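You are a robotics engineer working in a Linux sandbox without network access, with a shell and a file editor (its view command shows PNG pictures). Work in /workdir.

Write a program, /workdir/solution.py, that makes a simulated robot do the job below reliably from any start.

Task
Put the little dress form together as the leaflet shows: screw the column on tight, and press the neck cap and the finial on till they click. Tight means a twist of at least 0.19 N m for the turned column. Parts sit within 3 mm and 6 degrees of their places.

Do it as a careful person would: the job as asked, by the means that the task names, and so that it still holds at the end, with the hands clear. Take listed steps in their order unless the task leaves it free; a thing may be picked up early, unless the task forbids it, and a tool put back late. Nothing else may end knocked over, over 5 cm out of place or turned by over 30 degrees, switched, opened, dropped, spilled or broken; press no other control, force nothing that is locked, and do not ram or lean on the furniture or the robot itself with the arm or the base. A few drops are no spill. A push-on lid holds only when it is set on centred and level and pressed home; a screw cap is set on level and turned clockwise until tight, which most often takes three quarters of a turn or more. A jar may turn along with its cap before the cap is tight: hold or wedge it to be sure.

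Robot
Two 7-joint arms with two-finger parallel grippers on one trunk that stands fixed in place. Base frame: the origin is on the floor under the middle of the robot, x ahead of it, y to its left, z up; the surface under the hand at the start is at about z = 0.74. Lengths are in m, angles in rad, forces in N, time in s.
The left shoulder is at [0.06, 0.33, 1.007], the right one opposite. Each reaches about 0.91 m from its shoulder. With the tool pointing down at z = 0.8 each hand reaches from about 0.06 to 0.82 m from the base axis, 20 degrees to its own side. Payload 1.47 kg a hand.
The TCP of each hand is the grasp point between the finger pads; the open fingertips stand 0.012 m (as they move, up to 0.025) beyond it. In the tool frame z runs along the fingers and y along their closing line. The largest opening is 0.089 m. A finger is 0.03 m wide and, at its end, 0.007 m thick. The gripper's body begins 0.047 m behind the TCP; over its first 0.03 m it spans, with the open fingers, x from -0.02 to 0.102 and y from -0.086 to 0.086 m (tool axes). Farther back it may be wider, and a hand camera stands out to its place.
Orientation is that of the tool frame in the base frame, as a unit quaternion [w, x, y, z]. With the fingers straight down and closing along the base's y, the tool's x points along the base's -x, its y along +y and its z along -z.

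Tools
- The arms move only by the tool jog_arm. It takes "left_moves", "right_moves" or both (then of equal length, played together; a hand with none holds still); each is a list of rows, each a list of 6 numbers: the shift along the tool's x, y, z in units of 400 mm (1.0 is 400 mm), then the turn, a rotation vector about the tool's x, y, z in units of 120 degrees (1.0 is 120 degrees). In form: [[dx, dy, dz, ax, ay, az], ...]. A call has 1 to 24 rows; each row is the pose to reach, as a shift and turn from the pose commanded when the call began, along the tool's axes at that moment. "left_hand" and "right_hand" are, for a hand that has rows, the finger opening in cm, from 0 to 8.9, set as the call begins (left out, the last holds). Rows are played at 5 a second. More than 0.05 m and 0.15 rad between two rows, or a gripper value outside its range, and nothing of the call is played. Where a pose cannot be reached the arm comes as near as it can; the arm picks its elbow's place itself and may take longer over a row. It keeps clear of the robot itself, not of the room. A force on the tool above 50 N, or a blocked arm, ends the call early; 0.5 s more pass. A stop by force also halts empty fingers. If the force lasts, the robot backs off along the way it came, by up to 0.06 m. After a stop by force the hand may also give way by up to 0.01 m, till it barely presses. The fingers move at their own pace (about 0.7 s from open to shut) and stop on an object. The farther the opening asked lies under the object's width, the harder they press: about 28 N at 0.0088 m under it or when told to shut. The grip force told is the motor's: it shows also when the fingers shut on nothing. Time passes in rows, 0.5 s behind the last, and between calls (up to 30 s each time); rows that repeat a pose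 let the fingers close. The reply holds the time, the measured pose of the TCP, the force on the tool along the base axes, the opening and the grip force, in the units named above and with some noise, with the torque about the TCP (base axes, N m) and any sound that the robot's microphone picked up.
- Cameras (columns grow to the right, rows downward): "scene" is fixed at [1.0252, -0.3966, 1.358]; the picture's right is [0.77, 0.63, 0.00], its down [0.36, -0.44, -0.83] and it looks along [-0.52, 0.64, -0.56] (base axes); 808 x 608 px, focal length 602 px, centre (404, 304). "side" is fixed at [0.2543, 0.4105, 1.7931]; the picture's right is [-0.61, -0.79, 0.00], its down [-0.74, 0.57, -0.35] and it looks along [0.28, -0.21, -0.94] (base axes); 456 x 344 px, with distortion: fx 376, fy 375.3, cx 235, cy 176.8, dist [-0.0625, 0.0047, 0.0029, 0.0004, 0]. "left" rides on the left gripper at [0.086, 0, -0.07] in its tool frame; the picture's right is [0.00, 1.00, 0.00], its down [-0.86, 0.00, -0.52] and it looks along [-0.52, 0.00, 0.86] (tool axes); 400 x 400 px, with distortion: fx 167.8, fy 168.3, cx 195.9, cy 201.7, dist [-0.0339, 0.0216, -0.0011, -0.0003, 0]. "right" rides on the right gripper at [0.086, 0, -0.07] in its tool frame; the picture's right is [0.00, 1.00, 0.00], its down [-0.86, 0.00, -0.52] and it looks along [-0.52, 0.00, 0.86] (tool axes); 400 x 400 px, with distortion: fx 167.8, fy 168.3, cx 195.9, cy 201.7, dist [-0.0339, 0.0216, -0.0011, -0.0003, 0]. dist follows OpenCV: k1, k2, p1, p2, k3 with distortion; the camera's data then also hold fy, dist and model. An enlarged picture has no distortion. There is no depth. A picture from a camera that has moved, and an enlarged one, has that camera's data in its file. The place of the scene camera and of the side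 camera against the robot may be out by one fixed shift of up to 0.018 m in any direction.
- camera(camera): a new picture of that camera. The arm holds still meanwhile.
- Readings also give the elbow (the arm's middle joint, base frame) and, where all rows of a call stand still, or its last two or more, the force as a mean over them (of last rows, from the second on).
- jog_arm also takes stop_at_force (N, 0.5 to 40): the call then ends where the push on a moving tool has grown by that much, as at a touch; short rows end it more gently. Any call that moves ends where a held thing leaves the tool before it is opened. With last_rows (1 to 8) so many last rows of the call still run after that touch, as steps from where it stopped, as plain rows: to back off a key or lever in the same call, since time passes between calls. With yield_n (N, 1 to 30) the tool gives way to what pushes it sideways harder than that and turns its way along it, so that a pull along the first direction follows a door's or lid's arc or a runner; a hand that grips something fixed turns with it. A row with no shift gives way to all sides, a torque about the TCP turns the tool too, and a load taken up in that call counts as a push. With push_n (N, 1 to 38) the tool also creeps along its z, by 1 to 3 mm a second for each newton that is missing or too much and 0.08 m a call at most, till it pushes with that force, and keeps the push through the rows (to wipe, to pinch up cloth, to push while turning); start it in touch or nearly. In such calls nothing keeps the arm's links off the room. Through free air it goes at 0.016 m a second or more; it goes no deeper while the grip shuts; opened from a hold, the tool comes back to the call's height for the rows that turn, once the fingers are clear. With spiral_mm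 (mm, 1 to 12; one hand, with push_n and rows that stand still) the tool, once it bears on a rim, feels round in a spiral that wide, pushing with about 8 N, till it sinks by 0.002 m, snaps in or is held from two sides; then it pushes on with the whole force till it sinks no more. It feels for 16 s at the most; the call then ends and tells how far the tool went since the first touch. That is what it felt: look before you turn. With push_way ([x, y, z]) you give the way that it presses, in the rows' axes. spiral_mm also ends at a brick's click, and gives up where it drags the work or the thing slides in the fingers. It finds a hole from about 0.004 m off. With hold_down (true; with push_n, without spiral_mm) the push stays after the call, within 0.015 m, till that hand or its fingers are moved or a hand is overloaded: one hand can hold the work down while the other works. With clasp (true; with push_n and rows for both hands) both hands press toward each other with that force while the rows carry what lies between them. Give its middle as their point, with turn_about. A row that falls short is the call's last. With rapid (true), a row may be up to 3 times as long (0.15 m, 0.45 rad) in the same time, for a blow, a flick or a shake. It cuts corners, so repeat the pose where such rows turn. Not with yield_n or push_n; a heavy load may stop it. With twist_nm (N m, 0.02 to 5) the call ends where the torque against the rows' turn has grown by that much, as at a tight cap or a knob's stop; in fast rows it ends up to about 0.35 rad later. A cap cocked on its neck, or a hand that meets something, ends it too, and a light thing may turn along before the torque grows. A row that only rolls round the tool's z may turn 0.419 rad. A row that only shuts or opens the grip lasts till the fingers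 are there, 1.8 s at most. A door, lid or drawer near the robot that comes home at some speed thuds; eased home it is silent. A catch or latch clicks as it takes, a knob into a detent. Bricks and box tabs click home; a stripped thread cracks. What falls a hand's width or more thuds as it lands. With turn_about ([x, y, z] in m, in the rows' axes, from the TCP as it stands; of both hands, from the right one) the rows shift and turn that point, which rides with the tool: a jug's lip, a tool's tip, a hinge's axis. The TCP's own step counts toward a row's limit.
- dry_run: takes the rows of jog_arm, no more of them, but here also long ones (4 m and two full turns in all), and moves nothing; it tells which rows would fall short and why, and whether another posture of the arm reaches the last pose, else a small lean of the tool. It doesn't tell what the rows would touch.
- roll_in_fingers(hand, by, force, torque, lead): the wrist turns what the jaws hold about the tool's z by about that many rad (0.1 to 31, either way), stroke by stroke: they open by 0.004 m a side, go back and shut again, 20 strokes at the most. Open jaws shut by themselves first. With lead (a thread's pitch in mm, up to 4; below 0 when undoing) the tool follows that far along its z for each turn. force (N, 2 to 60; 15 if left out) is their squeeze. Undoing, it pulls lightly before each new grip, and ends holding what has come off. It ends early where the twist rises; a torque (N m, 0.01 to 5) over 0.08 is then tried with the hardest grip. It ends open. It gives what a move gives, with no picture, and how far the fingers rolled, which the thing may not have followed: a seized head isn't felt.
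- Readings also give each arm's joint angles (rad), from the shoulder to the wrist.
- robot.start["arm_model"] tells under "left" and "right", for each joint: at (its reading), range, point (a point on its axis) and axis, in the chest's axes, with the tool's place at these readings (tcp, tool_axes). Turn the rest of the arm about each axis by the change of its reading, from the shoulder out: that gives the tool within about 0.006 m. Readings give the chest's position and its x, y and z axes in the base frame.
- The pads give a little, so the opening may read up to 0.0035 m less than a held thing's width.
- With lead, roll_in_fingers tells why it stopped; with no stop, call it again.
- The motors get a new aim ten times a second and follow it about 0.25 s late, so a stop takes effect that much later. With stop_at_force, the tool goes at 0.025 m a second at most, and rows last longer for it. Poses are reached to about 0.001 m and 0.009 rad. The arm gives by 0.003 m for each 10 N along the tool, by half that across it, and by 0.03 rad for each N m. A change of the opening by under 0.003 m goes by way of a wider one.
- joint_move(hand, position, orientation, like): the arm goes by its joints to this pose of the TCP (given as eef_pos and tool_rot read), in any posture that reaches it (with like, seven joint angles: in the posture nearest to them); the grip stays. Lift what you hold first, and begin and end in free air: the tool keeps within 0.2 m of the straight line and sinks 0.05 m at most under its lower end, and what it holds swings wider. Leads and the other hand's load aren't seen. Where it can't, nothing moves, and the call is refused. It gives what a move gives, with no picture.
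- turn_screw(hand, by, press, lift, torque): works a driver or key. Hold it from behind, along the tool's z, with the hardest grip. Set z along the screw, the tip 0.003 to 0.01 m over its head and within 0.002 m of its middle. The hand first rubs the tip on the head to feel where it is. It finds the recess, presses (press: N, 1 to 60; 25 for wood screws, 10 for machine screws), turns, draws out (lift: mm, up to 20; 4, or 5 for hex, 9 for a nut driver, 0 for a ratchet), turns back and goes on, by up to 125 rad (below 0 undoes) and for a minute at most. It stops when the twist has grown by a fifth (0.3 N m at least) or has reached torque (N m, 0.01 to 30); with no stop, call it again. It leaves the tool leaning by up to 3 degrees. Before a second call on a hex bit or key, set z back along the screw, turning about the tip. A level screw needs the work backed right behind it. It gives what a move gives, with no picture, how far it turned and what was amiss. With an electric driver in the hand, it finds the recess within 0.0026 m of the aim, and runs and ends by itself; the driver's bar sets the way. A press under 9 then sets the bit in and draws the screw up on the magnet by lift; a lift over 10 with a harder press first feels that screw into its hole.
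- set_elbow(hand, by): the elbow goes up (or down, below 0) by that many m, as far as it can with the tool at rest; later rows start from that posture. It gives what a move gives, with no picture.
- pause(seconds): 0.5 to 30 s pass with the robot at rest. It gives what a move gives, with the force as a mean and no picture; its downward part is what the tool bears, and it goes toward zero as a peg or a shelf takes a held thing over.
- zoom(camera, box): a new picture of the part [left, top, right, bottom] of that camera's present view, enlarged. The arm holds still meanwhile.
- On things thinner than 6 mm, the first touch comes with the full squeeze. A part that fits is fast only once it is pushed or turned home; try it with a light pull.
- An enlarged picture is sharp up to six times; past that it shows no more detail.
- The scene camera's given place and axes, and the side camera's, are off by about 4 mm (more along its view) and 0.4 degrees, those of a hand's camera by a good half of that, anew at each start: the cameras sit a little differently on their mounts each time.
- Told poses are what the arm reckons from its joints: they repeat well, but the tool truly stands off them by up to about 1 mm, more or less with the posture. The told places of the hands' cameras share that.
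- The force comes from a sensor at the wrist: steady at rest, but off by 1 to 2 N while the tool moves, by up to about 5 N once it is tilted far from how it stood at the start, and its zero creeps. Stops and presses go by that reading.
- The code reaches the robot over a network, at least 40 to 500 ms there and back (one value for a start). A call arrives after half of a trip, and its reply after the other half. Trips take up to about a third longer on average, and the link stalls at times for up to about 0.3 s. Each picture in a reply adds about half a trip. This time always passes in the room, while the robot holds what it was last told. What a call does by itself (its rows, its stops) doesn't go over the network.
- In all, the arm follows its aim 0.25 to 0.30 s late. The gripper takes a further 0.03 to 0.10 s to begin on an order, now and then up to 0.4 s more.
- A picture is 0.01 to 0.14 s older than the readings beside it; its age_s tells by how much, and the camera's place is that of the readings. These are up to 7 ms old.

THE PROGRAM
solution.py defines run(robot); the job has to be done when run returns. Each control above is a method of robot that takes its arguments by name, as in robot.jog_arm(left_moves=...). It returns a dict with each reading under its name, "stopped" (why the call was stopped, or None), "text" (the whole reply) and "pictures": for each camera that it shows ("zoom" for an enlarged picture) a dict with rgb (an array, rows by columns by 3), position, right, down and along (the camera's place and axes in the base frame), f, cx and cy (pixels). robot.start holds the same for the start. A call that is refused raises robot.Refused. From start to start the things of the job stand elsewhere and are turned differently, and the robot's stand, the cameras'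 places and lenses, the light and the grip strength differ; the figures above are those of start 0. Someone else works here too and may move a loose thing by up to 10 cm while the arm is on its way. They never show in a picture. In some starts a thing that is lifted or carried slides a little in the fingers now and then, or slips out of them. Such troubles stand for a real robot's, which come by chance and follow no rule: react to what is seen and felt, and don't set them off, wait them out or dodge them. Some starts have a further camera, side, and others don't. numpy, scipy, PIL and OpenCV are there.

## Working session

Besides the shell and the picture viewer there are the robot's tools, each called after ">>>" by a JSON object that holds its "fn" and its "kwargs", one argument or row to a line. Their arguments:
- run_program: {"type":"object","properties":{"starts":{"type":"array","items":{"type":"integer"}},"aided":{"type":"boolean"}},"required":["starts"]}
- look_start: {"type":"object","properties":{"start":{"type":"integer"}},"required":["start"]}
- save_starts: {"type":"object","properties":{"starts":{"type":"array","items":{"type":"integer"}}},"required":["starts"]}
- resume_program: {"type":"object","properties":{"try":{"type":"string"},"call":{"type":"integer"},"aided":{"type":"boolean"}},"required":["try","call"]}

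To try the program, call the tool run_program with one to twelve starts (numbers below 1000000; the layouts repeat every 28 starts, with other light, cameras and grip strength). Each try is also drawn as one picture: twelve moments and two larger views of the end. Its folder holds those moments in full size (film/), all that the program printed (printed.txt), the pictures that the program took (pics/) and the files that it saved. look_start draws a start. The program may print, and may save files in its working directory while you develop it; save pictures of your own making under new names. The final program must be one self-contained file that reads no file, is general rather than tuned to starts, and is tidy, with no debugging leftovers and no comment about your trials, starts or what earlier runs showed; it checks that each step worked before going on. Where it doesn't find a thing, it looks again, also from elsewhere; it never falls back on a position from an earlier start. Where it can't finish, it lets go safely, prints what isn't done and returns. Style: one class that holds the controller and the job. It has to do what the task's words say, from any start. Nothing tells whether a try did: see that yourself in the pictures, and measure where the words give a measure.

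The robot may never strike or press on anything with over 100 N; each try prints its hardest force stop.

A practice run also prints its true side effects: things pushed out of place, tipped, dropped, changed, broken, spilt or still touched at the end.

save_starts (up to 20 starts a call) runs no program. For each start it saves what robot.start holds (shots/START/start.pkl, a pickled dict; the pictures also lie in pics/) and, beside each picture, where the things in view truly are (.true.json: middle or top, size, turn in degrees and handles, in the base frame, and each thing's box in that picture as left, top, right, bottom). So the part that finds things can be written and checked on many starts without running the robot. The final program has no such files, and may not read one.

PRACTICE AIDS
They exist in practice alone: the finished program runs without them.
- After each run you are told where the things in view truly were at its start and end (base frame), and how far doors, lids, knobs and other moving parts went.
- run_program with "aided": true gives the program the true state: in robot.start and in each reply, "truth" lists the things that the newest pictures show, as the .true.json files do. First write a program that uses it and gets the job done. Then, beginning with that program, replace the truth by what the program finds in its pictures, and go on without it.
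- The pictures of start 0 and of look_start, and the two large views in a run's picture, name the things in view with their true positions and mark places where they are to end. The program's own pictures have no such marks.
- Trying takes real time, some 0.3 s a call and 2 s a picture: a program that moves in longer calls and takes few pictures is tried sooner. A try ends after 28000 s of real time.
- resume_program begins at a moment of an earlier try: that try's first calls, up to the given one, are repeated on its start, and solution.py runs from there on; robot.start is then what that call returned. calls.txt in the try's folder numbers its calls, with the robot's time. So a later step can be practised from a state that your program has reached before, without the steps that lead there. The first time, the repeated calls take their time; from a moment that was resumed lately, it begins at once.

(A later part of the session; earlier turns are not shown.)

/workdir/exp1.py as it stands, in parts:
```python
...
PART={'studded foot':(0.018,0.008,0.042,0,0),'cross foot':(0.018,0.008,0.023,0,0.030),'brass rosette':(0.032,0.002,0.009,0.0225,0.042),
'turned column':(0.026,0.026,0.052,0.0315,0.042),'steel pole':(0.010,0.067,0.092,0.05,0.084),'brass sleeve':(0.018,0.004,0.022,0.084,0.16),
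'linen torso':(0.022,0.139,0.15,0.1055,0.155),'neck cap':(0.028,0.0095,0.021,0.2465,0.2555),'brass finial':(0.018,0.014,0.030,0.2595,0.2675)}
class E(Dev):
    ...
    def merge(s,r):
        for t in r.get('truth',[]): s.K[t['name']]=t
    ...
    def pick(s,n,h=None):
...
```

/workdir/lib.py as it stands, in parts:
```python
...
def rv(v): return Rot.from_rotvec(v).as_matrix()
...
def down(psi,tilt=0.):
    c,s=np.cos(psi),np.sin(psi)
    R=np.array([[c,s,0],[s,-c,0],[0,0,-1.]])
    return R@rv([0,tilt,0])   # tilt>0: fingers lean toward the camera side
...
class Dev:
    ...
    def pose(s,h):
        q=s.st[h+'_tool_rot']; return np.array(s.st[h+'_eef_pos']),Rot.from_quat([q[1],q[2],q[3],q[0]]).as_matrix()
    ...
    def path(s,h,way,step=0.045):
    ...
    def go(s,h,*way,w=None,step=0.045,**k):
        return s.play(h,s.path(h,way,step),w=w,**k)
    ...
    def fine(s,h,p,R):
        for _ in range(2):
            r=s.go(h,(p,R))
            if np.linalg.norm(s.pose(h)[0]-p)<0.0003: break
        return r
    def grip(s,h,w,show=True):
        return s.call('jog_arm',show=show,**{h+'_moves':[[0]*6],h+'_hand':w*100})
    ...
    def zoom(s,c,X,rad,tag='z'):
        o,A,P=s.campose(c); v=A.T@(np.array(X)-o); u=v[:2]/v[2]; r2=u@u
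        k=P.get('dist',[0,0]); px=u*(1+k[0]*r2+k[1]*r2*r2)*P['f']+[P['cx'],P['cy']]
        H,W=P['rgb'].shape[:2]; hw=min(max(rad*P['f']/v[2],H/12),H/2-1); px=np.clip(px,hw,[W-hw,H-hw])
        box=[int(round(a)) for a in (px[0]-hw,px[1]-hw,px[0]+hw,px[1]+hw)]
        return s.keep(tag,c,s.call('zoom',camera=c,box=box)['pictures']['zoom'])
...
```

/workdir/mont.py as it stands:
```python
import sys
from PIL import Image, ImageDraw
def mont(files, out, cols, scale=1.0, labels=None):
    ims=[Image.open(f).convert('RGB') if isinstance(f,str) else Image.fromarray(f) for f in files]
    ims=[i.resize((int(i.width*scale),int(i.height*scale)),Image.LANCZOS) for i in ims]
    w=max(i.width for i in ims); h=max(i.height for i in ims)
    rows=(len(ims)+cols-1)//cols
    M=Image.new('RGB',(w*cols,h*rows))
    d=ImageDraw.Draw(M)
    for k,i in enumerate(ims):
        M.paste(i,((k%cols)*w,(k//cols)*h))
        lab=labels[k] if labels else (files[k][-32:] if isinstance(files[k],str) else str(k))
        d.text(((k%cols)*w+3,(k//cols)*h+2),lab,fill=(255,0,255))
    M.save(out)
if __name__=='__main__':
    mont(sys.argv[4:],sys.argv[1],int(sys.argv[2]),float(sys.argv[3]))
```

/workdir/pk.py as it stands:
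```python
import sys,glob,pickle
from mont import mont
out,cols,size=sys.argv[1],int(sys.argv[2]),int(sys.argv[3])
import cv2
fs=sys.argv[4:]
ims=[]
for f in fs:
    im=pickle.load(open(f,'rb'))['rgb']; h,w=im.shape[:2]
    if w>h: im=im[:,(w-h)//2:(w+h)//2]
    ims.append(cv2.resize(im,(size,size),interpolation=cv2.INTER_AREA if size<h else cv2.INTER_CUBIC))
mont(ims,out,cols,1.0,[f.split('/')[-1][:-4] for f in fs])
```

```bash
cd /workdir; d=$(ls -d runs/* | tail -1); echo $d; cat $d/printed.txt | cut -c1-250
```

```text
runs/009_start11
#149 jog_arm left {'left_hand': 0} | t: 234.1 eef_pos:[0.6579,0.2907,0.8401] wrist_force:[0.0,-0.3,0.1] meanforce:[-0.06,-0.32,0.06] wrist_torque:[-0.04,-0.01,0.0] grip_width:0.01 finger_force:27.7
#151 jog_arm left {} | t: 236.2 eef_pos:[0.6578,0.2911,0.9096] wrist_force:[0.5,-0.3,-0.6] wrist_torque:[0.05,0.07,0.0] grip_width:0.01 finger_force:27.7
#160 jog_arm left {'stop_at_force': 4} | t: 248.4 eef_pos:[0.5221,-0.0641,0.8919] wrist_force:[-0.2,-0.1,0.6] wrist_torque:[-0.01,-0.04,0.0] grip_width:0.01 finger_force:28.0 stopped in row 8 (left hand): the force on the tool changed by as much as w
   bottom at [-0.3 -0.2 59.8]
   truth steel pole [0.522, -0.064, 0.846] [0.8, 0.892] -134.0 0
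   truth studded foot [0.522, -0.064, 0.761] [0.74, 0.782] 41.0 0
#174 jog_arm left {'left_hand': 0} | t: 267.4 eef_pos:[0.6856,0.2177,0.7763] wrist_force:[-0.3,-0.2,0.2] meanforce:[-0.33,-0.25,0.24] wrist_torque:[0.02,-0.06,0.0] grip_width:0.0178 finger_force:27.8
#176 jog_arm left {} | t: 269.5 eef_pos:[0.6857,0.2173,0.8461] wrist_force:[-0.2,-0.1,-0.2] wrist_torque:[0.01,-0.02,0.01] grip_width:0.0178 finger_force:28.7
#185 jog_arm left {'stop_at_force': 4} | t: 284.2 eef_pos:[0.5226,-0.065,0.8518] wrist_force:[-0.4,-0.3,0.9] wrist_torque:[0.05,-0.06,0.0] grip_width:0.0178 finger_force:27.7 stopped in row 15 (left hand): the force on the tool changed by as much as 
   bottom at [ 0.3 -0.2 83.5]
   truth brass sleeve [0.522, -0.065, 0.835] [0.824, 0.846] 104.0 0
   truth studded foot [0.522, -0.064, 0.761] [0.74, 0.782] 41.0 0
#199 jog_arm right {'right_hand': 0} | t: 307.6 eef_pos:[0.6806,-0.3778,0.9044] wrist_force:[-0.3,-0.3,-0.1] meanforce:[-0.09,-0.24,-0.18] wrist_torque:[0.05,0.08,0.01] grip_width:0.0233 finger_force:28.0
#201 jog_arm right {} | t: 310.4 eef_pos:[0.6808,-0.3766,0.9755] wrist_force:[0.5,-0.5,-1.2] wrist_torque:[0.08,0.07,-0.01] grip_width:0.0233 finger_force:28.4
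#210 jog_arm right {'stop_at_force': 4} | t: 324.7 eef_pos:[0.5211,-0.0647,1.0103] wrist_force:[0.0,-0.2,2.4] wrist_torque:[-0.01,0.08,0.01] grip_width:0.0233 finger_force:27.8
   bottom at [  0.8   1.3 105.9]
   truth linen torso [0.523, -0.064, 0.921] [0.846, 0.996] 40.0 0
   truth studded foot [0.522, -0.064, 0.761] [0.74, 0.782] 41.0 0
#223 jog_arm right {'right_hand': 0} | t: 340.4 eef_pos:[0.6462,-0.0483,0.774] wrist_force:[0.2,-0.3,0.1] meanforce:[0.22,-0.2,0.03] wrist_torque:[0.05,0.03,0.0] grip_width:0.0281 finger_force:27.8
#225 jog_arm right {} | t: 342.5 eef_pos:[0.6457,-0.0482,0.844] wrist_force:[1.1,-0.3,0.4] wrist_torque:[0.07,0.14,0.01] grip_width:0.0281 finger_force:27.8
#234 jog_arm right {'stop_at_force': 3} | t: 352.4 eef_pos:[0.5229,-0.0632,1.021] wrist_force:[0.2,-0.3,0.6] wrist_torque:[0.03,0.0,0.0] grip_width:0.0281 finger_force:27.8 stopped in row 4 (right hand): the force on the tool changed by as much as wa
   bottom at [-1.00e-01  2.00e-01  2.47e+02]
#235 jog_arm right {'stop_at_force': 8} | t: 353.6 eef_pos:[0.5236,-0.0625,1.0203] wrist_force:[0.2,-0.6,6.0] wrist_torque:[0.02,0.03,0.01] grip_width:0.0281 finger_force:27.7
   bottom at [  0.7   1.  246.3]
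#236 jog_arm right {'stop_at_force': 15} | t: 354.9 eef_pos:[0.5241,-0.0622,1.0193] wrist_force:[-0.2,-0.7,13.0] wrist_torque:[-0.02,-0.01,0.0] grip_width:0.0281 finger_force:27.9 heard: snap
   bottom at [  1.5   1.4 245.3]
#237 jog_arm right {'stop_at_force': 22} | t: 356.4 eef_pos:[0.5253,-0.0606,1.0162] wrist_force:[-0.3,0.1,20.6] wrist_torque:[0.02,0.05,-0.02] grip_width:0.0278 finger_force:27.1
   bottom at [  3.    3.2 242.2]
   truth neck cap [0.523, -0.064, 0.996] [0.986, 1.007] 56.0 0
   truth studded foot [0.522, -0.064, 0.761] [0.74, 0.782] 41.0 0
#250 jog_arm right {'right_hand': 0} | t: 373.9 eef_pos:[0.4713,-0.366,0.7788] wrist_force:[0.2,-0.4,-0.1] meanforce:[0.19,-0.21,-0.05] wrist_torque:[0.06,0.03,0.01] grip_width:0.0178 finger_force:27.4
#252 jog_arm right {} | t: 375.8 eef_pos:[0.4708,-0.3661,0.8483] wrist_force:[0.4,-0.6,-1.0] wrist_torque:[0.09,0.06,0.0] grip_width:0.0178 finger_force:27.6
#261 jog_arm right {'stop_at_force': 3} | t: 386.5 eef_pos:[0.5236,-0.0634,1.0377] wrist_force:[0.2,0.0,0.0] wrist_torque:[0.03,0.09,0.0] grip_width:0.0178 finger_force:27.5 heard: snap stopped in row 4 (right hand): the force on the tool changed by 
   bottom at [  1.2   0.8 258.9]
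#262 jog_arm right {'stop_at_force': 8} | t: 387.8 eef_pos:[0.5232,-0.0634,1.0377] wrist_force:[-0.1,-0.3,6.8] wrist_torque:[0.09,0.09,-0.01] grip_width:0.0178 finger_force:27.7
   bottom at [  1.    1.  258.9]
#263 jog_arm right {'stop_at_force': 15} | t: 389.1 eef_pos:[0.5248,-0.0623,1.0373] wrist_force:[0.0,-0.1,16.5] wrist_torque:[0.08,0.01,0.0] grip_width:0.0178 finger_force:27.4
   bottom at [  3.1   2.3 258.5]
#264 jog_arm right {'stop_at_force': 22} | t: 390.6 eef_pos:[0.5252,-0.0617,1.0321] wrist_force:[-0.4,-0.2,24.3] wrist_torque:[0.03,0.05,0.02] grip_width:0.0178 finger_force:28.2
   bottom at [  3.7   3.  253.3]
   truth brass finial [0.525, -0.061, 1.014] [0.999, 1.03] -97.0 1
   truth studded foot [0.522, -0.064, 0.761] [0.74, 0.782] 41.0 0
END 273
```

```bash
cd /workdir; python3 pk.py tmp/m.png 3 608 runs/009_start11/v*_end.pkl runs/008_start11/v216*.pkl runs/008_start11/v270*.pkl
```

```text
(no output)
```

View /workdir/tmp/m.png

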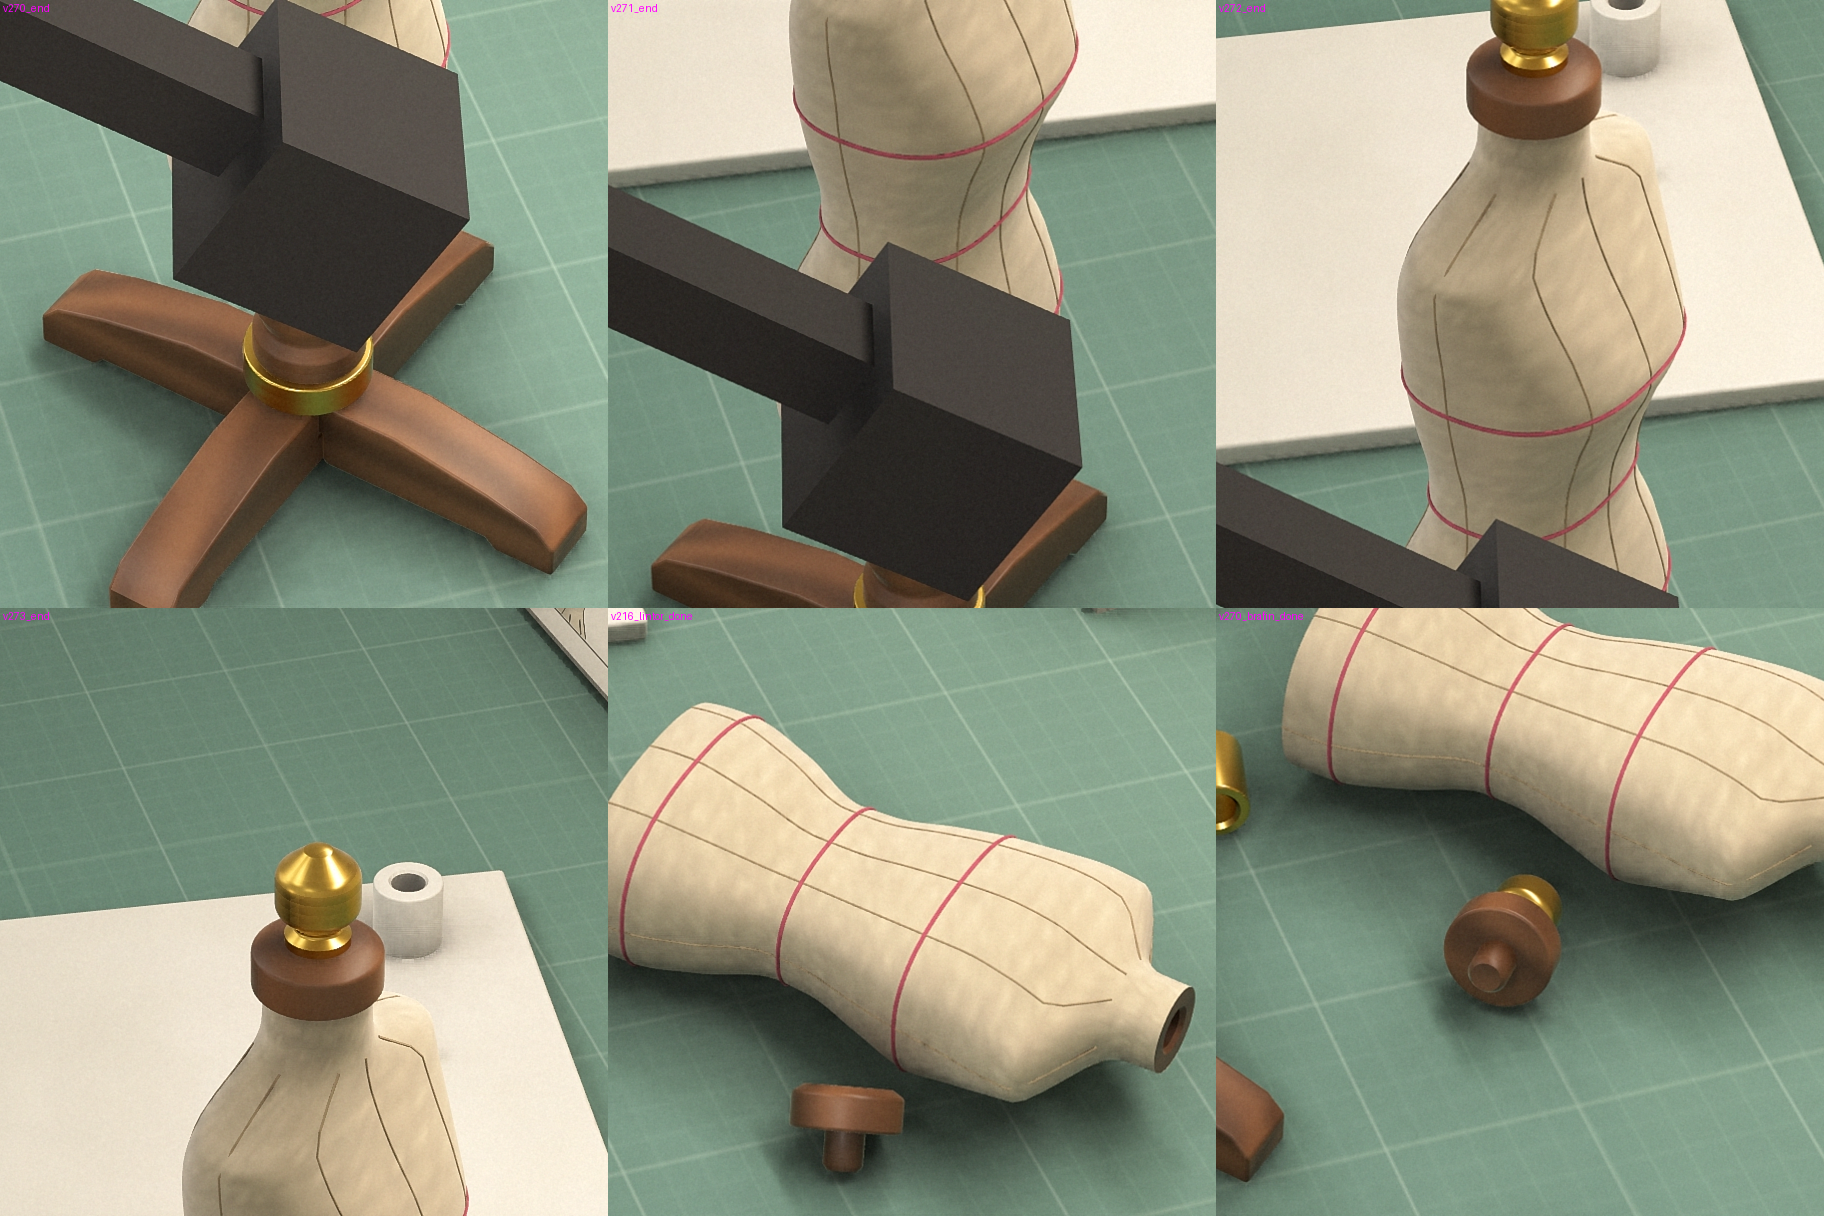

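```bash
cd /workdir; cat > solution.py <<'EOF'
import sys; sys.path.insert(0,'/workdir')
from exp1 import *
def run(robot):
    d=E(robot); d.K={}; d.merge(robot.start); pickle.dump(robot.start,open('start.pkl','wb'))
    cam=np.array(robot.start['pictures']['scene']['position'])
    names=['cross foot','brass finial','neck cap','linen torso'] if cam[0]>1 else ['studded foot','turned column','brass sleeve','brass rosette','steel pole']
    for n in names:
        h=d.pick(n); home,Rh=d.pose(h)
        p=np.array([0.54,-0.05 if h=='right' else 0.03,1.0])
        m=(home+p)/2; m[2]=1.0; d.go(h,(m,Rh),(p,Rh))
        v=cam-p; a=np.arctan2(v[1],v[0]); el=np.arctan2(v[2],np.hypot(v[0],v[1])); ax=np.array([np.sin(a),-np.cos(a),0])
        for k,(psi,t) in enumerate([(a,el),(a+np.pi/2,el),(a+np.pi/2,el+0.5)]):
            if k==0 and 'foot' in n: continue
            if k==1 and not ('foot' in n or 'torso' in n): continue
            if k==2 and not ('foot' in n or 'torso' in n): psi=a
            R=rv(ax*t)@down(psi); d.go(h,(p,R)); d.fine(h,p,R)
            c=p+R@(d.held-[0,0,PART[n][2]/2]); big='foot' in n or 'torso' in n
            d.zoom('scene',c,0.085 if big else 0.03,d.tag+f'_side{k}')
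            if 'foot' in n and k==1:
                for sg in (-1,1): d.zoom('scene',c+sg*0.035*R[:,0],0.04,d.tag+f'_half')
            if k<2 and n in('cross foot','neck cap'): d.zoom('scene',p-R[:,2]*0.07,0.13,'hand')
            print(n,k,d.st[h+'_grip_width'],d.st[h+'_joint angles'])
        d.go(h,(p,Rh),(m,Rh),(home,Rh),(home-[0,0,0.06],Rh)); d.fine(h,home-[0,0,0.06],Rh)
        if n!='steel pole':
            d.go(h,(home-[0,0,0.072],Rh),step=0.005,stop_at_force=3)
            d.grip(h,PART[n][0]+0.02,show=False); d.go(h,(home,Rh))
EOF
```

```text
(no output)
```

>>> {"fn": "run_program", "kwargs": {
  "starts": [0,13],
  "aided": true
}}

```text
start 0: the program ran to its end; ended at 149 s after 127 calls; force stops 0; side effects: none; picture: runs/010_start0/film.png
truly, at the start (base frame, m): studded foot middle [0.681, 0.013, 0.761], turned 43.0 degrees; cross foot middle [0.438, 0.033, 0.751], turned -139.0 degrees; brass rosette middle [0.65, 0.372, 0.751], turned -21.0 degrees; steel pole middle [0.609, 0.341, 0.794], turned -92.0 degrees; brass sleeve middle [0.473, 0.124, 0.751], turned 74.0 degrees; linen torso middle [0.596, -0.116, 0.823], turned 106.0 degrees; turned column middle [0.487, 0.436, 0.766], turned 79.0 degrees; neck cap middle [0.717, -0.109, 0.75], turned -139.0 degrees; brass finial middle [0.526, 0.024, 0.755], turned 125.0 degrees; torso board middle [0.538, -0.186, 0.75], turned -106.0 degrees; stand parts board middle [0.544, 0.277, 0.755], turned -92.0 degrees
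truly, at the end (base frame, m): studded foot middle [0.681, 0.013, 0.761], turned 43.0 degrees; cross foot middle [0.438, 0.033, 0.751], turned -139.0 degrees; brass rosette middle [0.65, 0.372, 0.751], turned -21.0 degrees; steel pole middle [0.609, 0.341, 0.794], turned -92.0 degrees; brass sleeve middle [0.473, 0.124, 0.751], turned 74.0 degrees; linen torso middle [0.596, -0.117, 0.823], turned 106.0 degrees; turned column middle [0.487, 0.436, 0.766], turned 79.0 degrees; neck cap middle [0.716, -0.109, 0.75], turned -139.0 degrees; brass finial middle [0.526, 0.023, 0.755], turned 125.0 degrees; torso board middle [0.538, -0.186, 0.75], turned -106.0 degrees; stand parts board middle [0.544, 0.277, 0.755], turned -92.0 degrees; yellow t-shirt middle [0.983, -0.076, 0.774], its own corners (two of the hem, then the upper outer ends) [[0.887, -0.108, 0.743], [0.979, -0.111, 0.741], [1.052, -0.148, 0.744], [0.949, 0.019, 0.741]], the middle of its top edge [1.078, -0.035, 0.751], 23% lying open
7 eef_pos:[0.5261,0.0228,0.7793] wrist_force:[0.2,0.0,0.0] meanforce:[0.03,0.16,-0.09] wrist_torque:[0.01,0.01,-0.01] grip_width:0.018 finger_force:27.6
#46 jog_arm left {} | t: 52.9 eef_pos:[0.5258,0.0233,0.8495] wrist_force:[0.1,0.2,-0.2] wrist_torque:[-0.03,0.01,-0.01] grip_width:0.018 finger_force:27.7
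brass finial 0 0.018 [-1.101, -0.384, 1.531, 2.087, 0.796, 0.693, -0.737]
brass finial 2 0.018 [-0.609, -0.052, 1.236, 2.211, 2.089, 0.129, -2.103]
#61 jog_arm left {'stop_at_force': 3} | t: 69.2 eef_pos:[0.5262,0.0233,0.7791] wrist_force:[-0.1,0.2,0.2] wrist_torque:[-0.03,-0.04,0.0] grip_width:0.018 finger_force:27.8 stopped in row 3 (left hand): the force on the tool changed by as much as was asked; the commanded pose now lies on the row's line, as far along as th
#73 jog_arm right {'right_hand': 0} | t: 86.1 eef_pos:[0.717,-0.1087,0.7742] wrist_force:[-0.2,-0.1,-0.4] meanforce:[-0.26,-0.38,-0.26] wrist_torque:[0.02,-0.03,0.0] grip_width:0.0281 finger_force:27.1
#75 jog_arm right {} | t: 87.4 eef_pos:[0.7166,-0.1094,0.8439] wrist_force:[0.1,0.0,-0.1] wrist_torque:[-0.01,0.02,0.0] grip_width:0.0281 finger_force:28.5
neck cap 0 0.0281 [0.511, 0.169, 0.22, 1.838, -0.642, 1.101, 1.639]
neck cap 2 0.0281 [0.677, 0.222, 0.22, 1.941, -1.187, 1.269, 2.077]
#92 jog_arm right {'stop_at_force': 3} | t: 108.1 eef_pos:[0.7169,-0.1092,0.774] wrist_force:[-0.4,-0.3,0.5] wrist_torque:[0.04,-0.03,0.0] grip_width:0.0281 finger_force:27.9 stopped in row 3 (right hand): the force on the tool changed by as much as was asked; the commanded pose now lies on the row's line, as far along as t
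#103 jog_arm right {'right_hand': 0} | t: 120.0 eef_pos:[0.5964,-0.1164,0.9121] wrist_force:[-0.3,0.0,0.1] meanforce:[-0.38,0.1,0.1] wrist_torque:[0.05,-0.12,0.0] grip_width:0.0232 finger_force:27.8
#105 jog_arm right {} | t: 121.3 eef_pos:[0.5955,-0.1165,0.9822] wrist_force:[-0.5,-0.5,-1.2] wrist_torque:[0.09,-0.06,0.0] grip_width:0.0232 finger_force:27.4
linen torso 0 0.0232 [0.482, 0.168, 0.251, 1.843, -0.649, 1.096, 1.635]
linen torso 1 0.0232 [0.401, 0.175, 0.34, 1.836, -0.665, 1.11, 0.072]
linen torso 2 0.0232 [0.571, 0.223, 0.333, 1.948, -1.211, 1.278, 0.522]
#125 jog_arm right {'stop_at_force': 3} | t: 147.0 eef_pos:[0.596,-0.1165,0.9122] wrist_force:[-0.6,-0.4,0.0] wrist_torque:[0.04,-0.1,-0.01] grip_width:0.0232 finger_force:28.4 stopped in row 3 (right hand): the force on the tool changed by as much as was asked; the commanded pose now lies on the row's line, as far along as t

start 13: the program ran to its end; ended at 216 s after 147 calls; force stops 0; side effects: df pole is still touched; picture: runs/010_start13/film.png
truly, at the start (base frame, m): studded foot middle [0.546, 0.113, 0.761], turned -48.0 degrees; cross foot middle [0.7, 0.417, 0.751], turned -89.0 degrees; brass rosette middle [0.724, 0.147, 0.744], turned 142.0 degrees; steel pole middle [0.633, 0.387, 0.794], turned -90.0 degrees; brass sleeve middle [0.663, 0.054, 0.751], turned -73.0 degrees; linen torso middle [0.661, -0.088, 0.823], turned 92.0 degrees; turned column middle [0.479, 0.451, 0.766], turned -1.0 degrees; neck cap middle [0.755, -0.08, 0.75], turned 5.0 degrees; brass finial middle [0.603, -0.148, 0.763], turned 80.0 degrees; stand parts board middle [0.57, 0.321, 0.755], turned -90.0 degrees; leaflet middle [0.92, 0.403, 0.873], turned -107.0 degrees; torso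 board middle [0.626, -0.154, 0.75], turned -92.0 degrees
truly, at the end (base frame, m): studded foot middle [0.546, 0.114, 0.761], turned -48.0 degrees; cross foot middle [0.7, 0.417, 0.751], turned -89.0 degrees; brass rosette middle [0.718, 0.076, 0.744], turned 132.0 degrees; steel pole middle [0.631, 0.388, 0.816], turned -94.0 degrees; brass sleeve middle [0.663, 0.054, 0.751], turned -73.0 degrees; linen torso middle [0.661, -0.088, 0.823], turned 92.0 degrees; turned column middle [0.479, 0.452, 0.766], turned -1.0 degrees; neck cap middle [0.755, -0.08, 0.75], turned 5.0 degrees; brass finial middle [0.603, -0.148, 0.763], turned 80.0 degrees; stand parts board middle [0.57, 0.322, 0.755], turned -90.0 degrees; leaflet middle [0.92, 0.403, 0.873], turned -107.0 degrees
6,-0.09,0.0] grip_width:0.0264 finger_force:28.1
#46 jog_arm left {} | t: 65.1 eef_pos:[0.4791,0.4508,0.8608] wrist_force:[-0.7,0.0,-0.1] wrist_torque:[-0.01,-0.09,0.0] grip_width:0.0264 finger_force:27.6
turned column 0 0.0264 [1.508, -0.03, -0.988, 2.189, 0.586, 0.445, -0.922]
turned column 2 0.0264 [1.871, -0.161, -1.344, 2.271, 1.97, 0.361, -2.342]
#62 jog_arm left {'stop_at_force': 3} | t: 92.0 eef_pos:[0.4795,0.4502,0.7916] wrist_force:[-0.4,0.2,0.7] wrist_torque:[-0.01,-0.06,0.0] grip_width:0.0264 finger_force:28.1 stopped in row 3 (left hand): the force on the tool changed by as much as was asked; the commanded pose now lies on the row's line, as far along as th
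#73 jog_arm left {'left_hand': 0} | t: 107.3 eef_pos:[0.6631,0.0541,0.7686] wrist_force:[-0.3,0.0,0.3] meanforce:[-0.25,-0.05,0.21] wrist_torque:[-0.01,-0.05,0.0] grip_width:0.018 finger_force:28.2
#75 jog_arm left {} | t: 109.0 eef_pos:[0.6627,0.0545,0.8391] wrist_force:[-0.5,-0.2,0.0] wrist_torque:[0.03,-0.08,0.01] grip_width:0.018 finger_force:28.2
brass sleeve 0 0.018 [1.475, -0.028, -0.956, 2.187, 0.609, 0.457, -0.948]
brass sleeve 2 0.018 [1.712, -0.101, -1.203, 2.279, 1.969, 0.405, -2.292]
#101 jog_arm left {'left_hand': 0} | t: 146.8 eef_pos:[0.7236,0.1476,0.7667] wrist_force:[-0.3,-0.2,0.2] meanforce:[-0.27,-0.19,0.11] wrist_torque:[0.03,-0.03,0.0] grip_width:0.0 finger_force:22.6
#103 jog_arm left {} | t: 148.3 eef_pos:[0.7232,0.1485,0.8358] wrist_force:[-0.5,-0.1,-0.1] wrist_torque:[0.01,-0.07,0.0] grip_width:0.0 finger_force:22.1
brass rosette 0 0.0 [1.326, -0.03, -0.805, 2.197, 0.604, 0.44, -0.939]
brass rosette 2 0.0 [1.375, -0.059, -0.88, 2.288, 1.981, 0.449, -2.272]
#120 jog_arm left {'stop_at_force': 3} | t: 176.2 eef_pos:[0.7224,0.1486,0.7648] wrist_force:[-0.1,-0.1,0.6] wrist_torque:[0.01,-0.03,0.0] grip_width:0.0 finger_force:23.1 stopped in row 3 (left hand): the force on the tool changed by as much as was asked; the commanded pose now lies on the row's line, as far along as th
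#131 jog_arm left {'left_hand': 0} | t: 192.4 eef_pos:[0.6328,0.3864,0.8401] wrist_force:[-0.2,-0.3,0.1] meanforce:[-0.09,0.04,-0.07] wrist_torque:[-0.05,-0.03,0.0] grip_width:0.0099 finger_force:28.2
#133 jog_arm left {} | t: 194.1 eef_pos:[0.633,0.3868,0.9099] wrist_force:[-0.1,0.1,-1.1] wrist_torque:[-0.01,0.0,0.0] grip_width:0.0099 finger_force:27.8
steel pole 0 0.0099 [0.745, -0.016, -0.232, 2.183, 0.637, 0.468, -0.965]
steel pole 2 0.0099 [0.75, -0.038, -0.272, 2.293, 1.983, 0.489, -2.258]
```

```bash
cd /workdir; for d in runs/010*; do echo $d; cat $d/printed.txt | cut -c1-220; done; python3 pk.py tmp/m.png 6 310 $(ls runs/010*/v*.pkl | grep "side\|half\|hand")
```

```text
runs/010_start0
#12 jog_arm left {'left_hand': 0} | t: 19.1 eef_pos:[0.4164,0.0145,0.7724] wrist_force:[0.1,0.0,0.1] meanforce:[0.06,-0.02,-0.03] wrist_torque:[0.01,-0.01,0.0] grip_width:0.018 finger_force:28.0
#14 jog_arm left {} | t: 20.4 eef_pos:[0.4169,0.0148,0.8428] wrist_force:[0.0,-0.1,-0.5] wrist_torque:[0.0,0.0,-0.01] grip_width:0.018 finger_force:28.0
cross foot 1 0.018 [-1.206, -0.888, 1.381, 2.04, 1.295, 1.094, 0.607]
cross foot 2 0.018 [-1.014, -0.855, 1.381, 2.335, 2.03, 0.805, 0.037]
#32 jog_arm left {'stop_at_force': 3} | t: 37.7 eef_pos:[0.4166,0.0146,0.7724] wrist_force:[0.2,0.4,0.4] wrist_torque:[-0.02,0.05,-0.01] grip_width:0.018 finger_force:28.1 stopped in row 3 (left hand): the force on the t
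#44 jog_arm left {'left_hand': 0} | t: 51.7 eef_pos:[0.5261,0.0228,0.7793] wrist_force:[0.2,0.0,0.0] meanforce:[0.03,0.16,-0.09] wrist_torque:[0.01,0.01,-0.01] grip_width:0.018 finger_force:27.6
#46 jog_arm left {} | t: 52.9 eef_pos:[0.5258,0.0233,0.8495] wrist_force:[0.1,0.2,-0.2] wrist_torque:[-0.03,0.01,-0.01] grip_width:0.018 finger_force:27.7
brass finial 0 0.018 [-1.101, -0.384, 1.531, 2.087, 0.796, 0.693, -0.737]
brass finial 2 0.018 [-0.609, -0.052, 1.236, 2.211, 2.089, 0.129, -2.103]
#61 jog_arm left {'stop_at_force': 3} | t: 69.2 eef_pos:[0.5262,0.0233,0.7791] wrist_force:[-0.1,0.2,0.2] wrist_torque:[-0.03,-0.04,0.0] grip_width:0.018 finger_force:27.8 stopped in row 3 (left hand): the force on the t
#73 jog_arm right {'right_hand': 0} | t: 86.1 eef_pos:[0.717,-0.1087,0.7742] wrist_force:[-0.2,-0.1,-0.4] meanforce:[-0.26,-0.38,-0.26] wrist_torque:[0.02,-0.03,0.0] grip_width:0.0281 finger_force:27.1
#75 jog_arm right {} | t: 87.4 eef_pos:[0.7166,-0.1094,0.8439] wrist_force:[0.1,0.0,-0.1] wrist_torque:[-0.01,0.02,0.0] grip_width:0.0281 finger_force:28.5
neck cap 0 0.0281 [0.511, 0.169, 0.22, 1.838, -0.642, 1.101, 1.639]
neck cap 2 0.0281 [0.677, 0.222, 0.22, 1.941, -1.187, 1.269, 2.077]
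#92 jog_arm right {'stop_at_force': 3} | t: 108.1 eef_pos:[0.7169,-0.1092,0.774] wrist_force:[-0.4,-0.3,0.5] wrist_torque:[0.04,-0.03,0.0] grip_width:0.0281 finger_force:27.9 stopped in row 3 (right hand): the force on t
#103 jog_arm right {'right_hand': 0} | t: 120.0 eef_pos:[0.5964,-0.1164,0.9121] wrist_force:[-0.3,0.0,0.1] meanforce:[-0.38,0.1,0.1] wrist_torque:[0.05,-0.12,0.0] grip_width:0.0232 finger_force:27.8
#105 jog_arm right {} | t: 121.3 eef_pos:[0.5955,-0.1165,0.9822] wrist_force:[-0.5,-0.5,-1.2] wrist_torque:[0.09,-0.06,0.0] grip_width:0.0232 finger_force:27.4
linen torso 0 0.0232 [0.482, 0.168, 0.251, 1.843, -0.649, 1.096, 1.635]
linen torso 1 0.0232 [0.401, 0.175, 0.34, 1.836, -0.665, 1.11, 0.072]
linen torso 2 0.0232 [0.571, 0.223, 0.333, 1.948, -1.211, 1.278, 0.522]
#125 jog_arm right {'stop_at_force': 3} | t: 147.0 eef_pos:[0.596,-0.1165,0.9122] wrist_force:[-0.6,-0.4,0.0] wrist_torque:[0.04,-0.1,-0.01] grip_width:0.0232 finger_force:28.4 stopped in row 3 (right hand): the force on
runs/010_start13
#12 jog_arm left {'left_hand': 0} | t: 21.1 eef_pos:[0.5271,0.1335,0.7733] wrist_force:[-0.2,-0.1,0.2] meanforce:[-0.14,0.03,0.14] wrist_torque:[-0.02,-0.04,-0.01] grip_width:0.018 finger_force:28.5
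#14 jog_arm left {} | t: 22.7 eef_pos:[0.5268,0.1338,0.8428] wrist_force:[0.1,0.4,-0.2] wrist_torque:[-0.06,0.01,0.0] grip_width:0.018 finger_force:27.5
studded foot 1 0.018 [2.32, 0.059, -1.822, 2.175, 0.733, 0.499, 0.543]
studded foot 2 0.018 [2.471, 0.098, -2.021, 2.306, 1.981, 0.567, -0.623]
#32 jog_arm left {'stop_at_force': 3} | t: 47.5 eef_pos:[0.5268,0.1331,0.7733] wrist_force:[-0.2,0.0,0.3] wrist_torque:[-0.03,-0.06,0.01] grip_width:0.018 finger_force:27.8 stopped in row 3 (left hand): the force on the 
#44 jog_arm left {'left_hand': 0} | t: 63.5 eef_pos:[0.4795,0.4509,0.7915] wrist_force:[-0.3,-0.1,0.9] meanforce:[-0.3,-0.04,0.7] wrist_torque:[-0.06,-0.09,0.0] grip_width:0.0264 finger_force:28.1
#46 jog_arm left {} | t: 65.1 eef_pos:[0.4791,0.4508,0.8608] wrist_force:[-0.7,0.0,-0.1] wrist_torque:[-0.01,-0.09,0.0] grip_width:0.0264 finger_force:27.6
turned column 0 0.0264 [1.508, -0.03, -0.988, 2.189, 0.586, 0.445, -0.922]
turned column 2 0.0264 [1.871, -0.161, -1.344, 2.271, 1.97, 0.361, -2.342]
#62 jog_arm left {'stop_at_force': 3} | t: 92.0 eef_pos:[0.4795,0.4502,0.7916] wrist_force:[-0.4,0.2,0.7] wrist_torque:[-0.01,-0.06,0.0] grip_width:0.0264 finger_force:28.1 stopped in row 3 (left hand): the force on the 
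#73 jog_arm left {'left_hand': 0} | t: 107.3 eef_pos:[0.6631,0.0541,0.7686] wrist_force:[-0.3,0.0,0.3] meanforce:[-0.25,-0.05,0.21] wrist_torque:[-0.01,-0.05,0.0] grip_width:0.018 finger_force:28.2
#75 jog_arm left {} | t: 109.0 eef_pos:[0.6627,0.0545,0.8391] wrist_force:[-0.5,-0.2,0.0] wrist_torque:[0.03,-0.08,0.01] grip_width:0.018 finger_force:28.2
brass sleeve 0 0.018 [1.475, -0.028, -0.956, 2.187, 0.609, 0.457, -0.948]
brass sleeve 2 0.018 [1.712, -0.101, -1.203, 2.279, 1.969, 0.405, -2.292]
#101 jog_arm left {'left_hand': 0} | t: 146.8 eef_pos:[0.7236,0.1476,0.7667] wrist_force:[-0.3,-0.2,0.2] meanforce:[-0.27,-0.19,0.11] wrist_torque:[0.03,-0.03,0.0] grip_width:0.0 finger_force:22.6
#103 jog_arm left {} | t: 148.3 eef_pos:[0.7232,0.1485,0.8358] wrist_force:[-0.5,-0.1,-0.1] wrist_torque:[0.01,-0.07,0.0] grip_width:0.0 finger_force:22.1
brass rosette 0 0.0 [1.326, -0.03, -0.805, 2.197, 0.604, 0.44, -0.939]
brass rosette 2 0.0 [1.375, -0.059, -0.88, 2.288, 1.981, 0.449, -2.272]
#120 jog_arm left {'stop_at_force': 3} | t: 176.2 eef_pos:[0.7224,0.1486,0.7648] wrist_force:[-0.1,-0.1,0.6] wrist_torque:[0.01,-0.03,0.0] grip_width:0.0 finger_force:23.1 stopped in row 3 (left hand): the force on the t
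#131 jog_arm left {'left_hand': 0} | t: 192.4 eef_pos:[0.6328,0.3864,0.8401] wrist_force:[-0.2,-0.3,0.1] meanforce:[-0.09,0.04,-0.07] wrist_torque:[-0.05,-0.03,0.0] grip_width:0.0099 finger_force:28.2
#133 jog_arm left {} | t: 194.1 eef_pos:[0.633,0.3868,0.9099] wrist_force:[-0.1,0.1,-1.1] wrist_torque:[-0.01,0.0,0.0] grip_width:0.0099 finger_force:27.8
steel pole 0 0.0099 [0.745, -0.016, -0.232, 2.183, 0.637, 0.468, -0.965]
steel pole 2 0.0099 [0.75, -0.038, -0.272, 2.293, 1.983, 0.489, -2.258]
```

View /workdir/tmp/m.png

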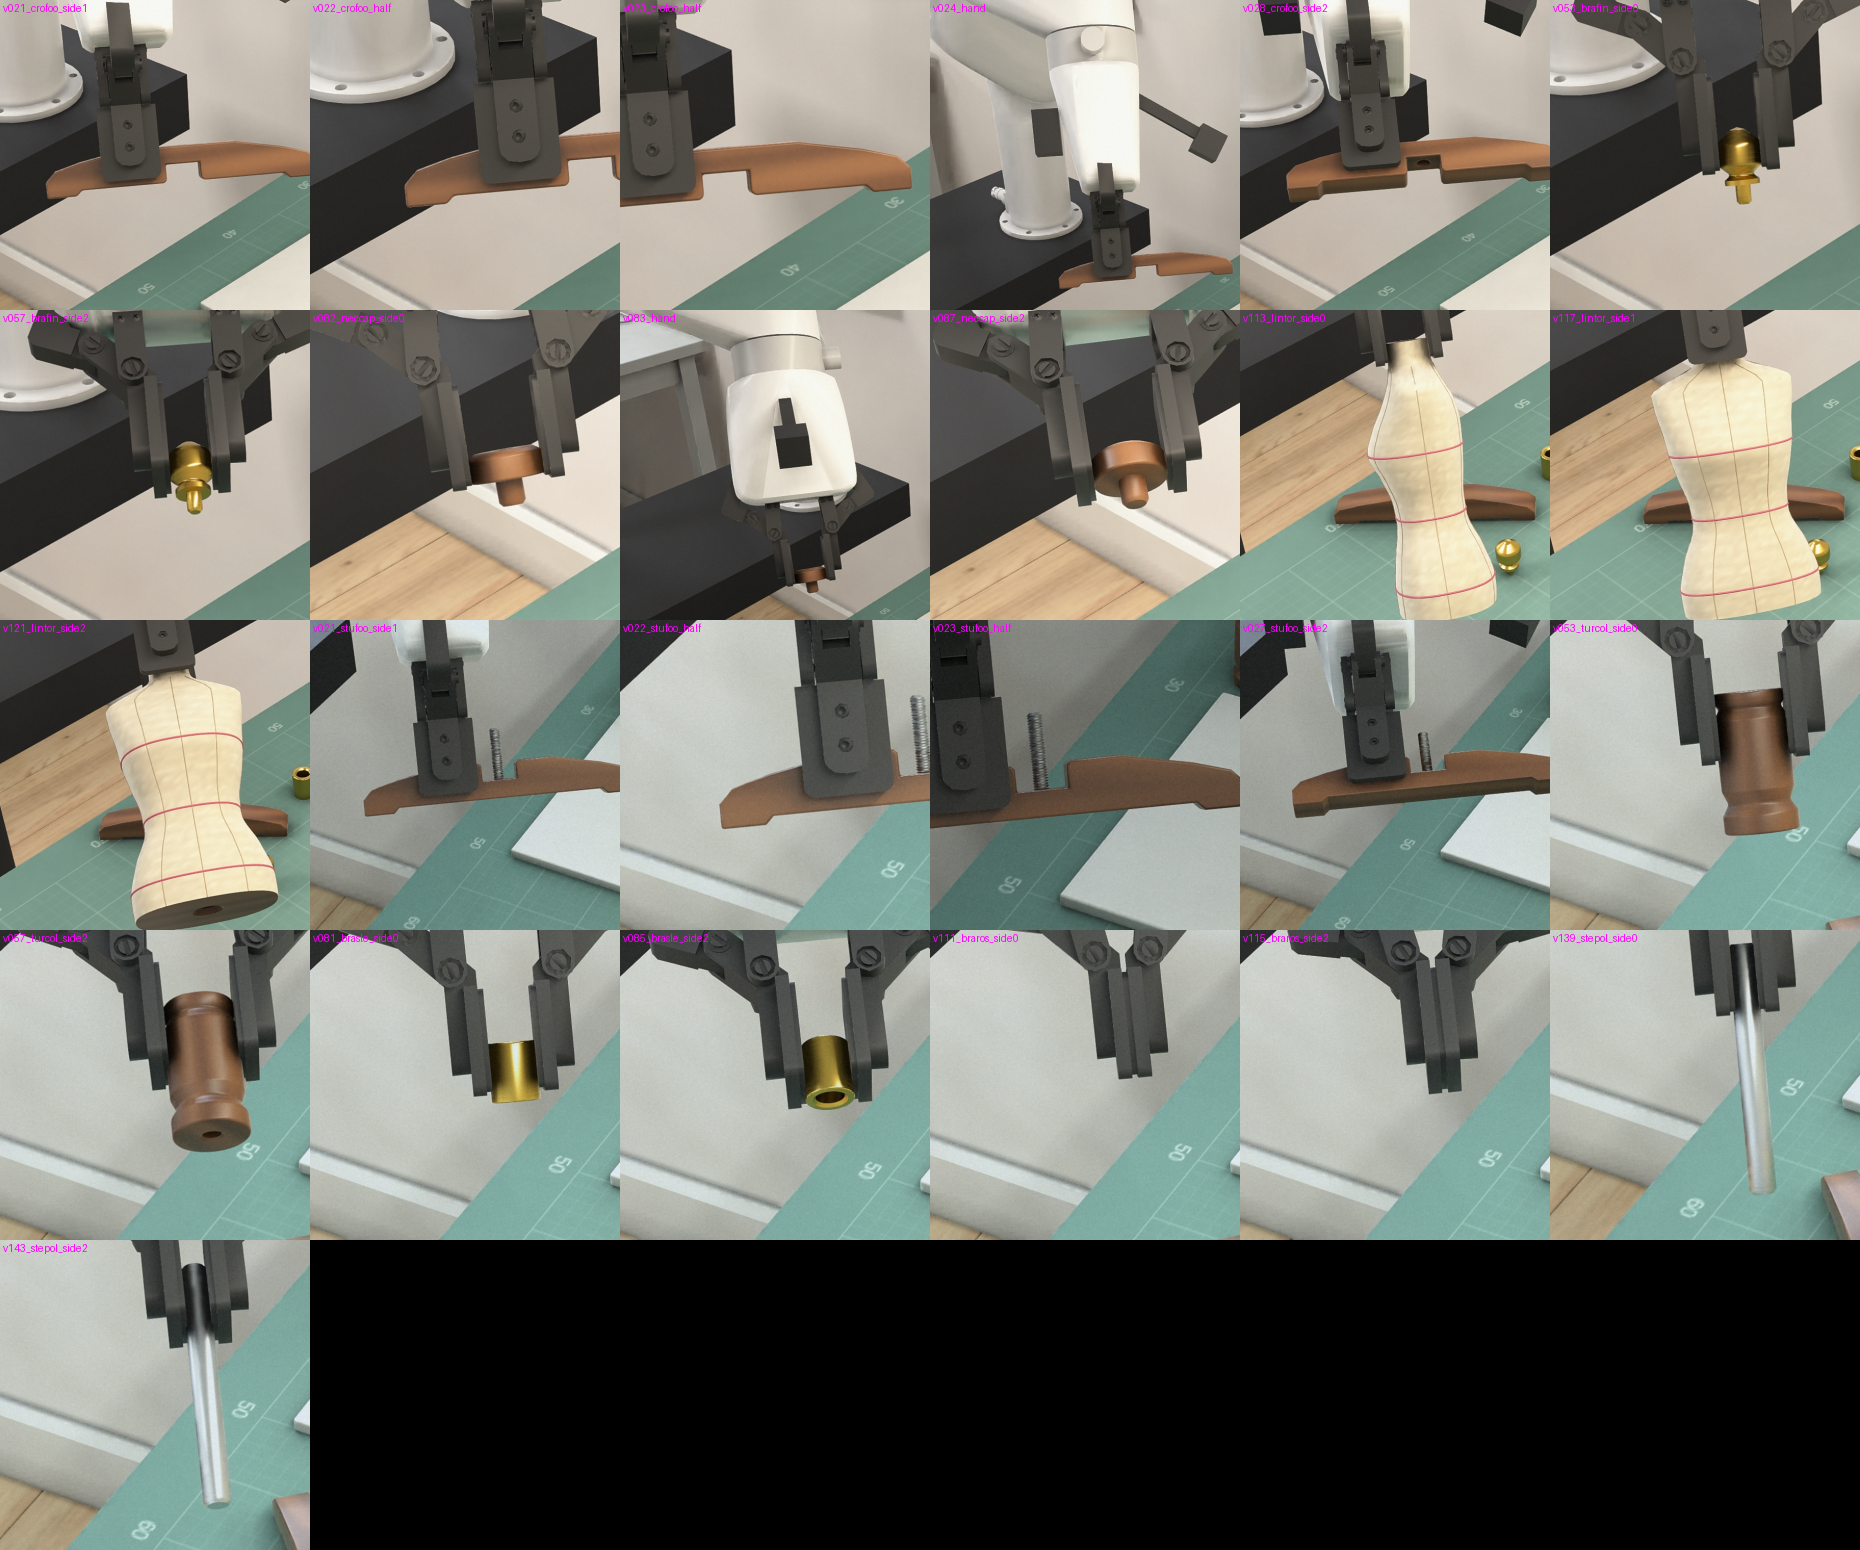

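```bash
cd /workdir; cat > rect.py <<'EOF'
import pickle,numpy as np,cv2,glob
from scipy.spatial.transform import Rotation as Rot
from mont import mont
def rect(f,h,axis,u0,u1,z0,z1,s,off=0,grid=5):
    d=pickle.load(open(glob.glob(f)[0],'rb')); q=d['st'][h+'_tool_rot']; R=Rot.from_quat([q[1],q[2],q[3],q[0]]).as_matrix(); p=np.array(d['st'][h+'_eef_pos'])
    U,V=np.meshgrid(np.arange(u0,u1,1/s),np.arange(z0,z1,1/s))
    n=R[:,1-axis]; n=n*np.sign(n@(d['position']-p))
    X=p+U[...,None]/1000*R[:,axis]+V[...,None]/1000*R[:,2]+off/1000*n
    c=(X-d['position'])@np.c_[d['right'],d['down'],d['along']]
    im=cv2.remap(d['rgb'],(c[...,0]/c[...,2]*d['f']+d['cx']).astype('f4'),(c[...,1]/c[...,2]*d['f']+d['cy']).astype('f4'),cv2.INTER_CUBIC)
    im=(255*(im/255.)**0.75).astype('u1'); ov=im.copy()
    for u in range(int(np.ceil(u0/grid)*grid),u1,grid):
        x=int((u-u0)*s); cv2.line(ov,(x,0),(x,9999),(0,0,255),1)
        if u%(2*grid)==0: cv2.putText(im,str(u),(x+1,22),0,0.38,(255,0,0),1); cv2.putText(ov,str(u),(x+1,22),0,0.38,(255,0,0),1)
    for v in range(int(np.ceil(z0/grid)*grid),z1,grid):
        y=int((v-z0)*s); cv2.line(ov,(0,y),(9999,y),(0,0,255),1)
        if v%(2*grid)==0: cv2.putText(im,str(v),(1,y-1),0,0.38,(255,0,0),1); cv2.putText(ov,str(v),(1,y-1),0,0.38,(255,0,0),1)
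    return cv2.addWeighted(im,0.7,ov,0.3,0)
if __name__=='__main__':
    a='runs/010_start0/'; b='runs/010_start13/'
    mont([rect(a+'v023*','left',0,0,125,-5,50,12,9),rect(b+'v023*','left',0,0,125,-15,45,12,9)],'tmp/m.png',1)
    mont([rect(a+'v053*','left',1,-25,25,0,55,12),rect(a+'v082*','right',1,-25,25,0,55,12),rect(b+'v053*','left',1,-25,25,-10,65,12)],'tmp/m2.png',3)
    mont([rect(a+'v024*','left',0,-90,130,-200,50,4,0,10),rect(a+'v083*','right',1,-100,100,-200,50,4,0,10)],'tmp/m3.png',2)
EOF
python3 rect.py
```

```text
(no output)
```

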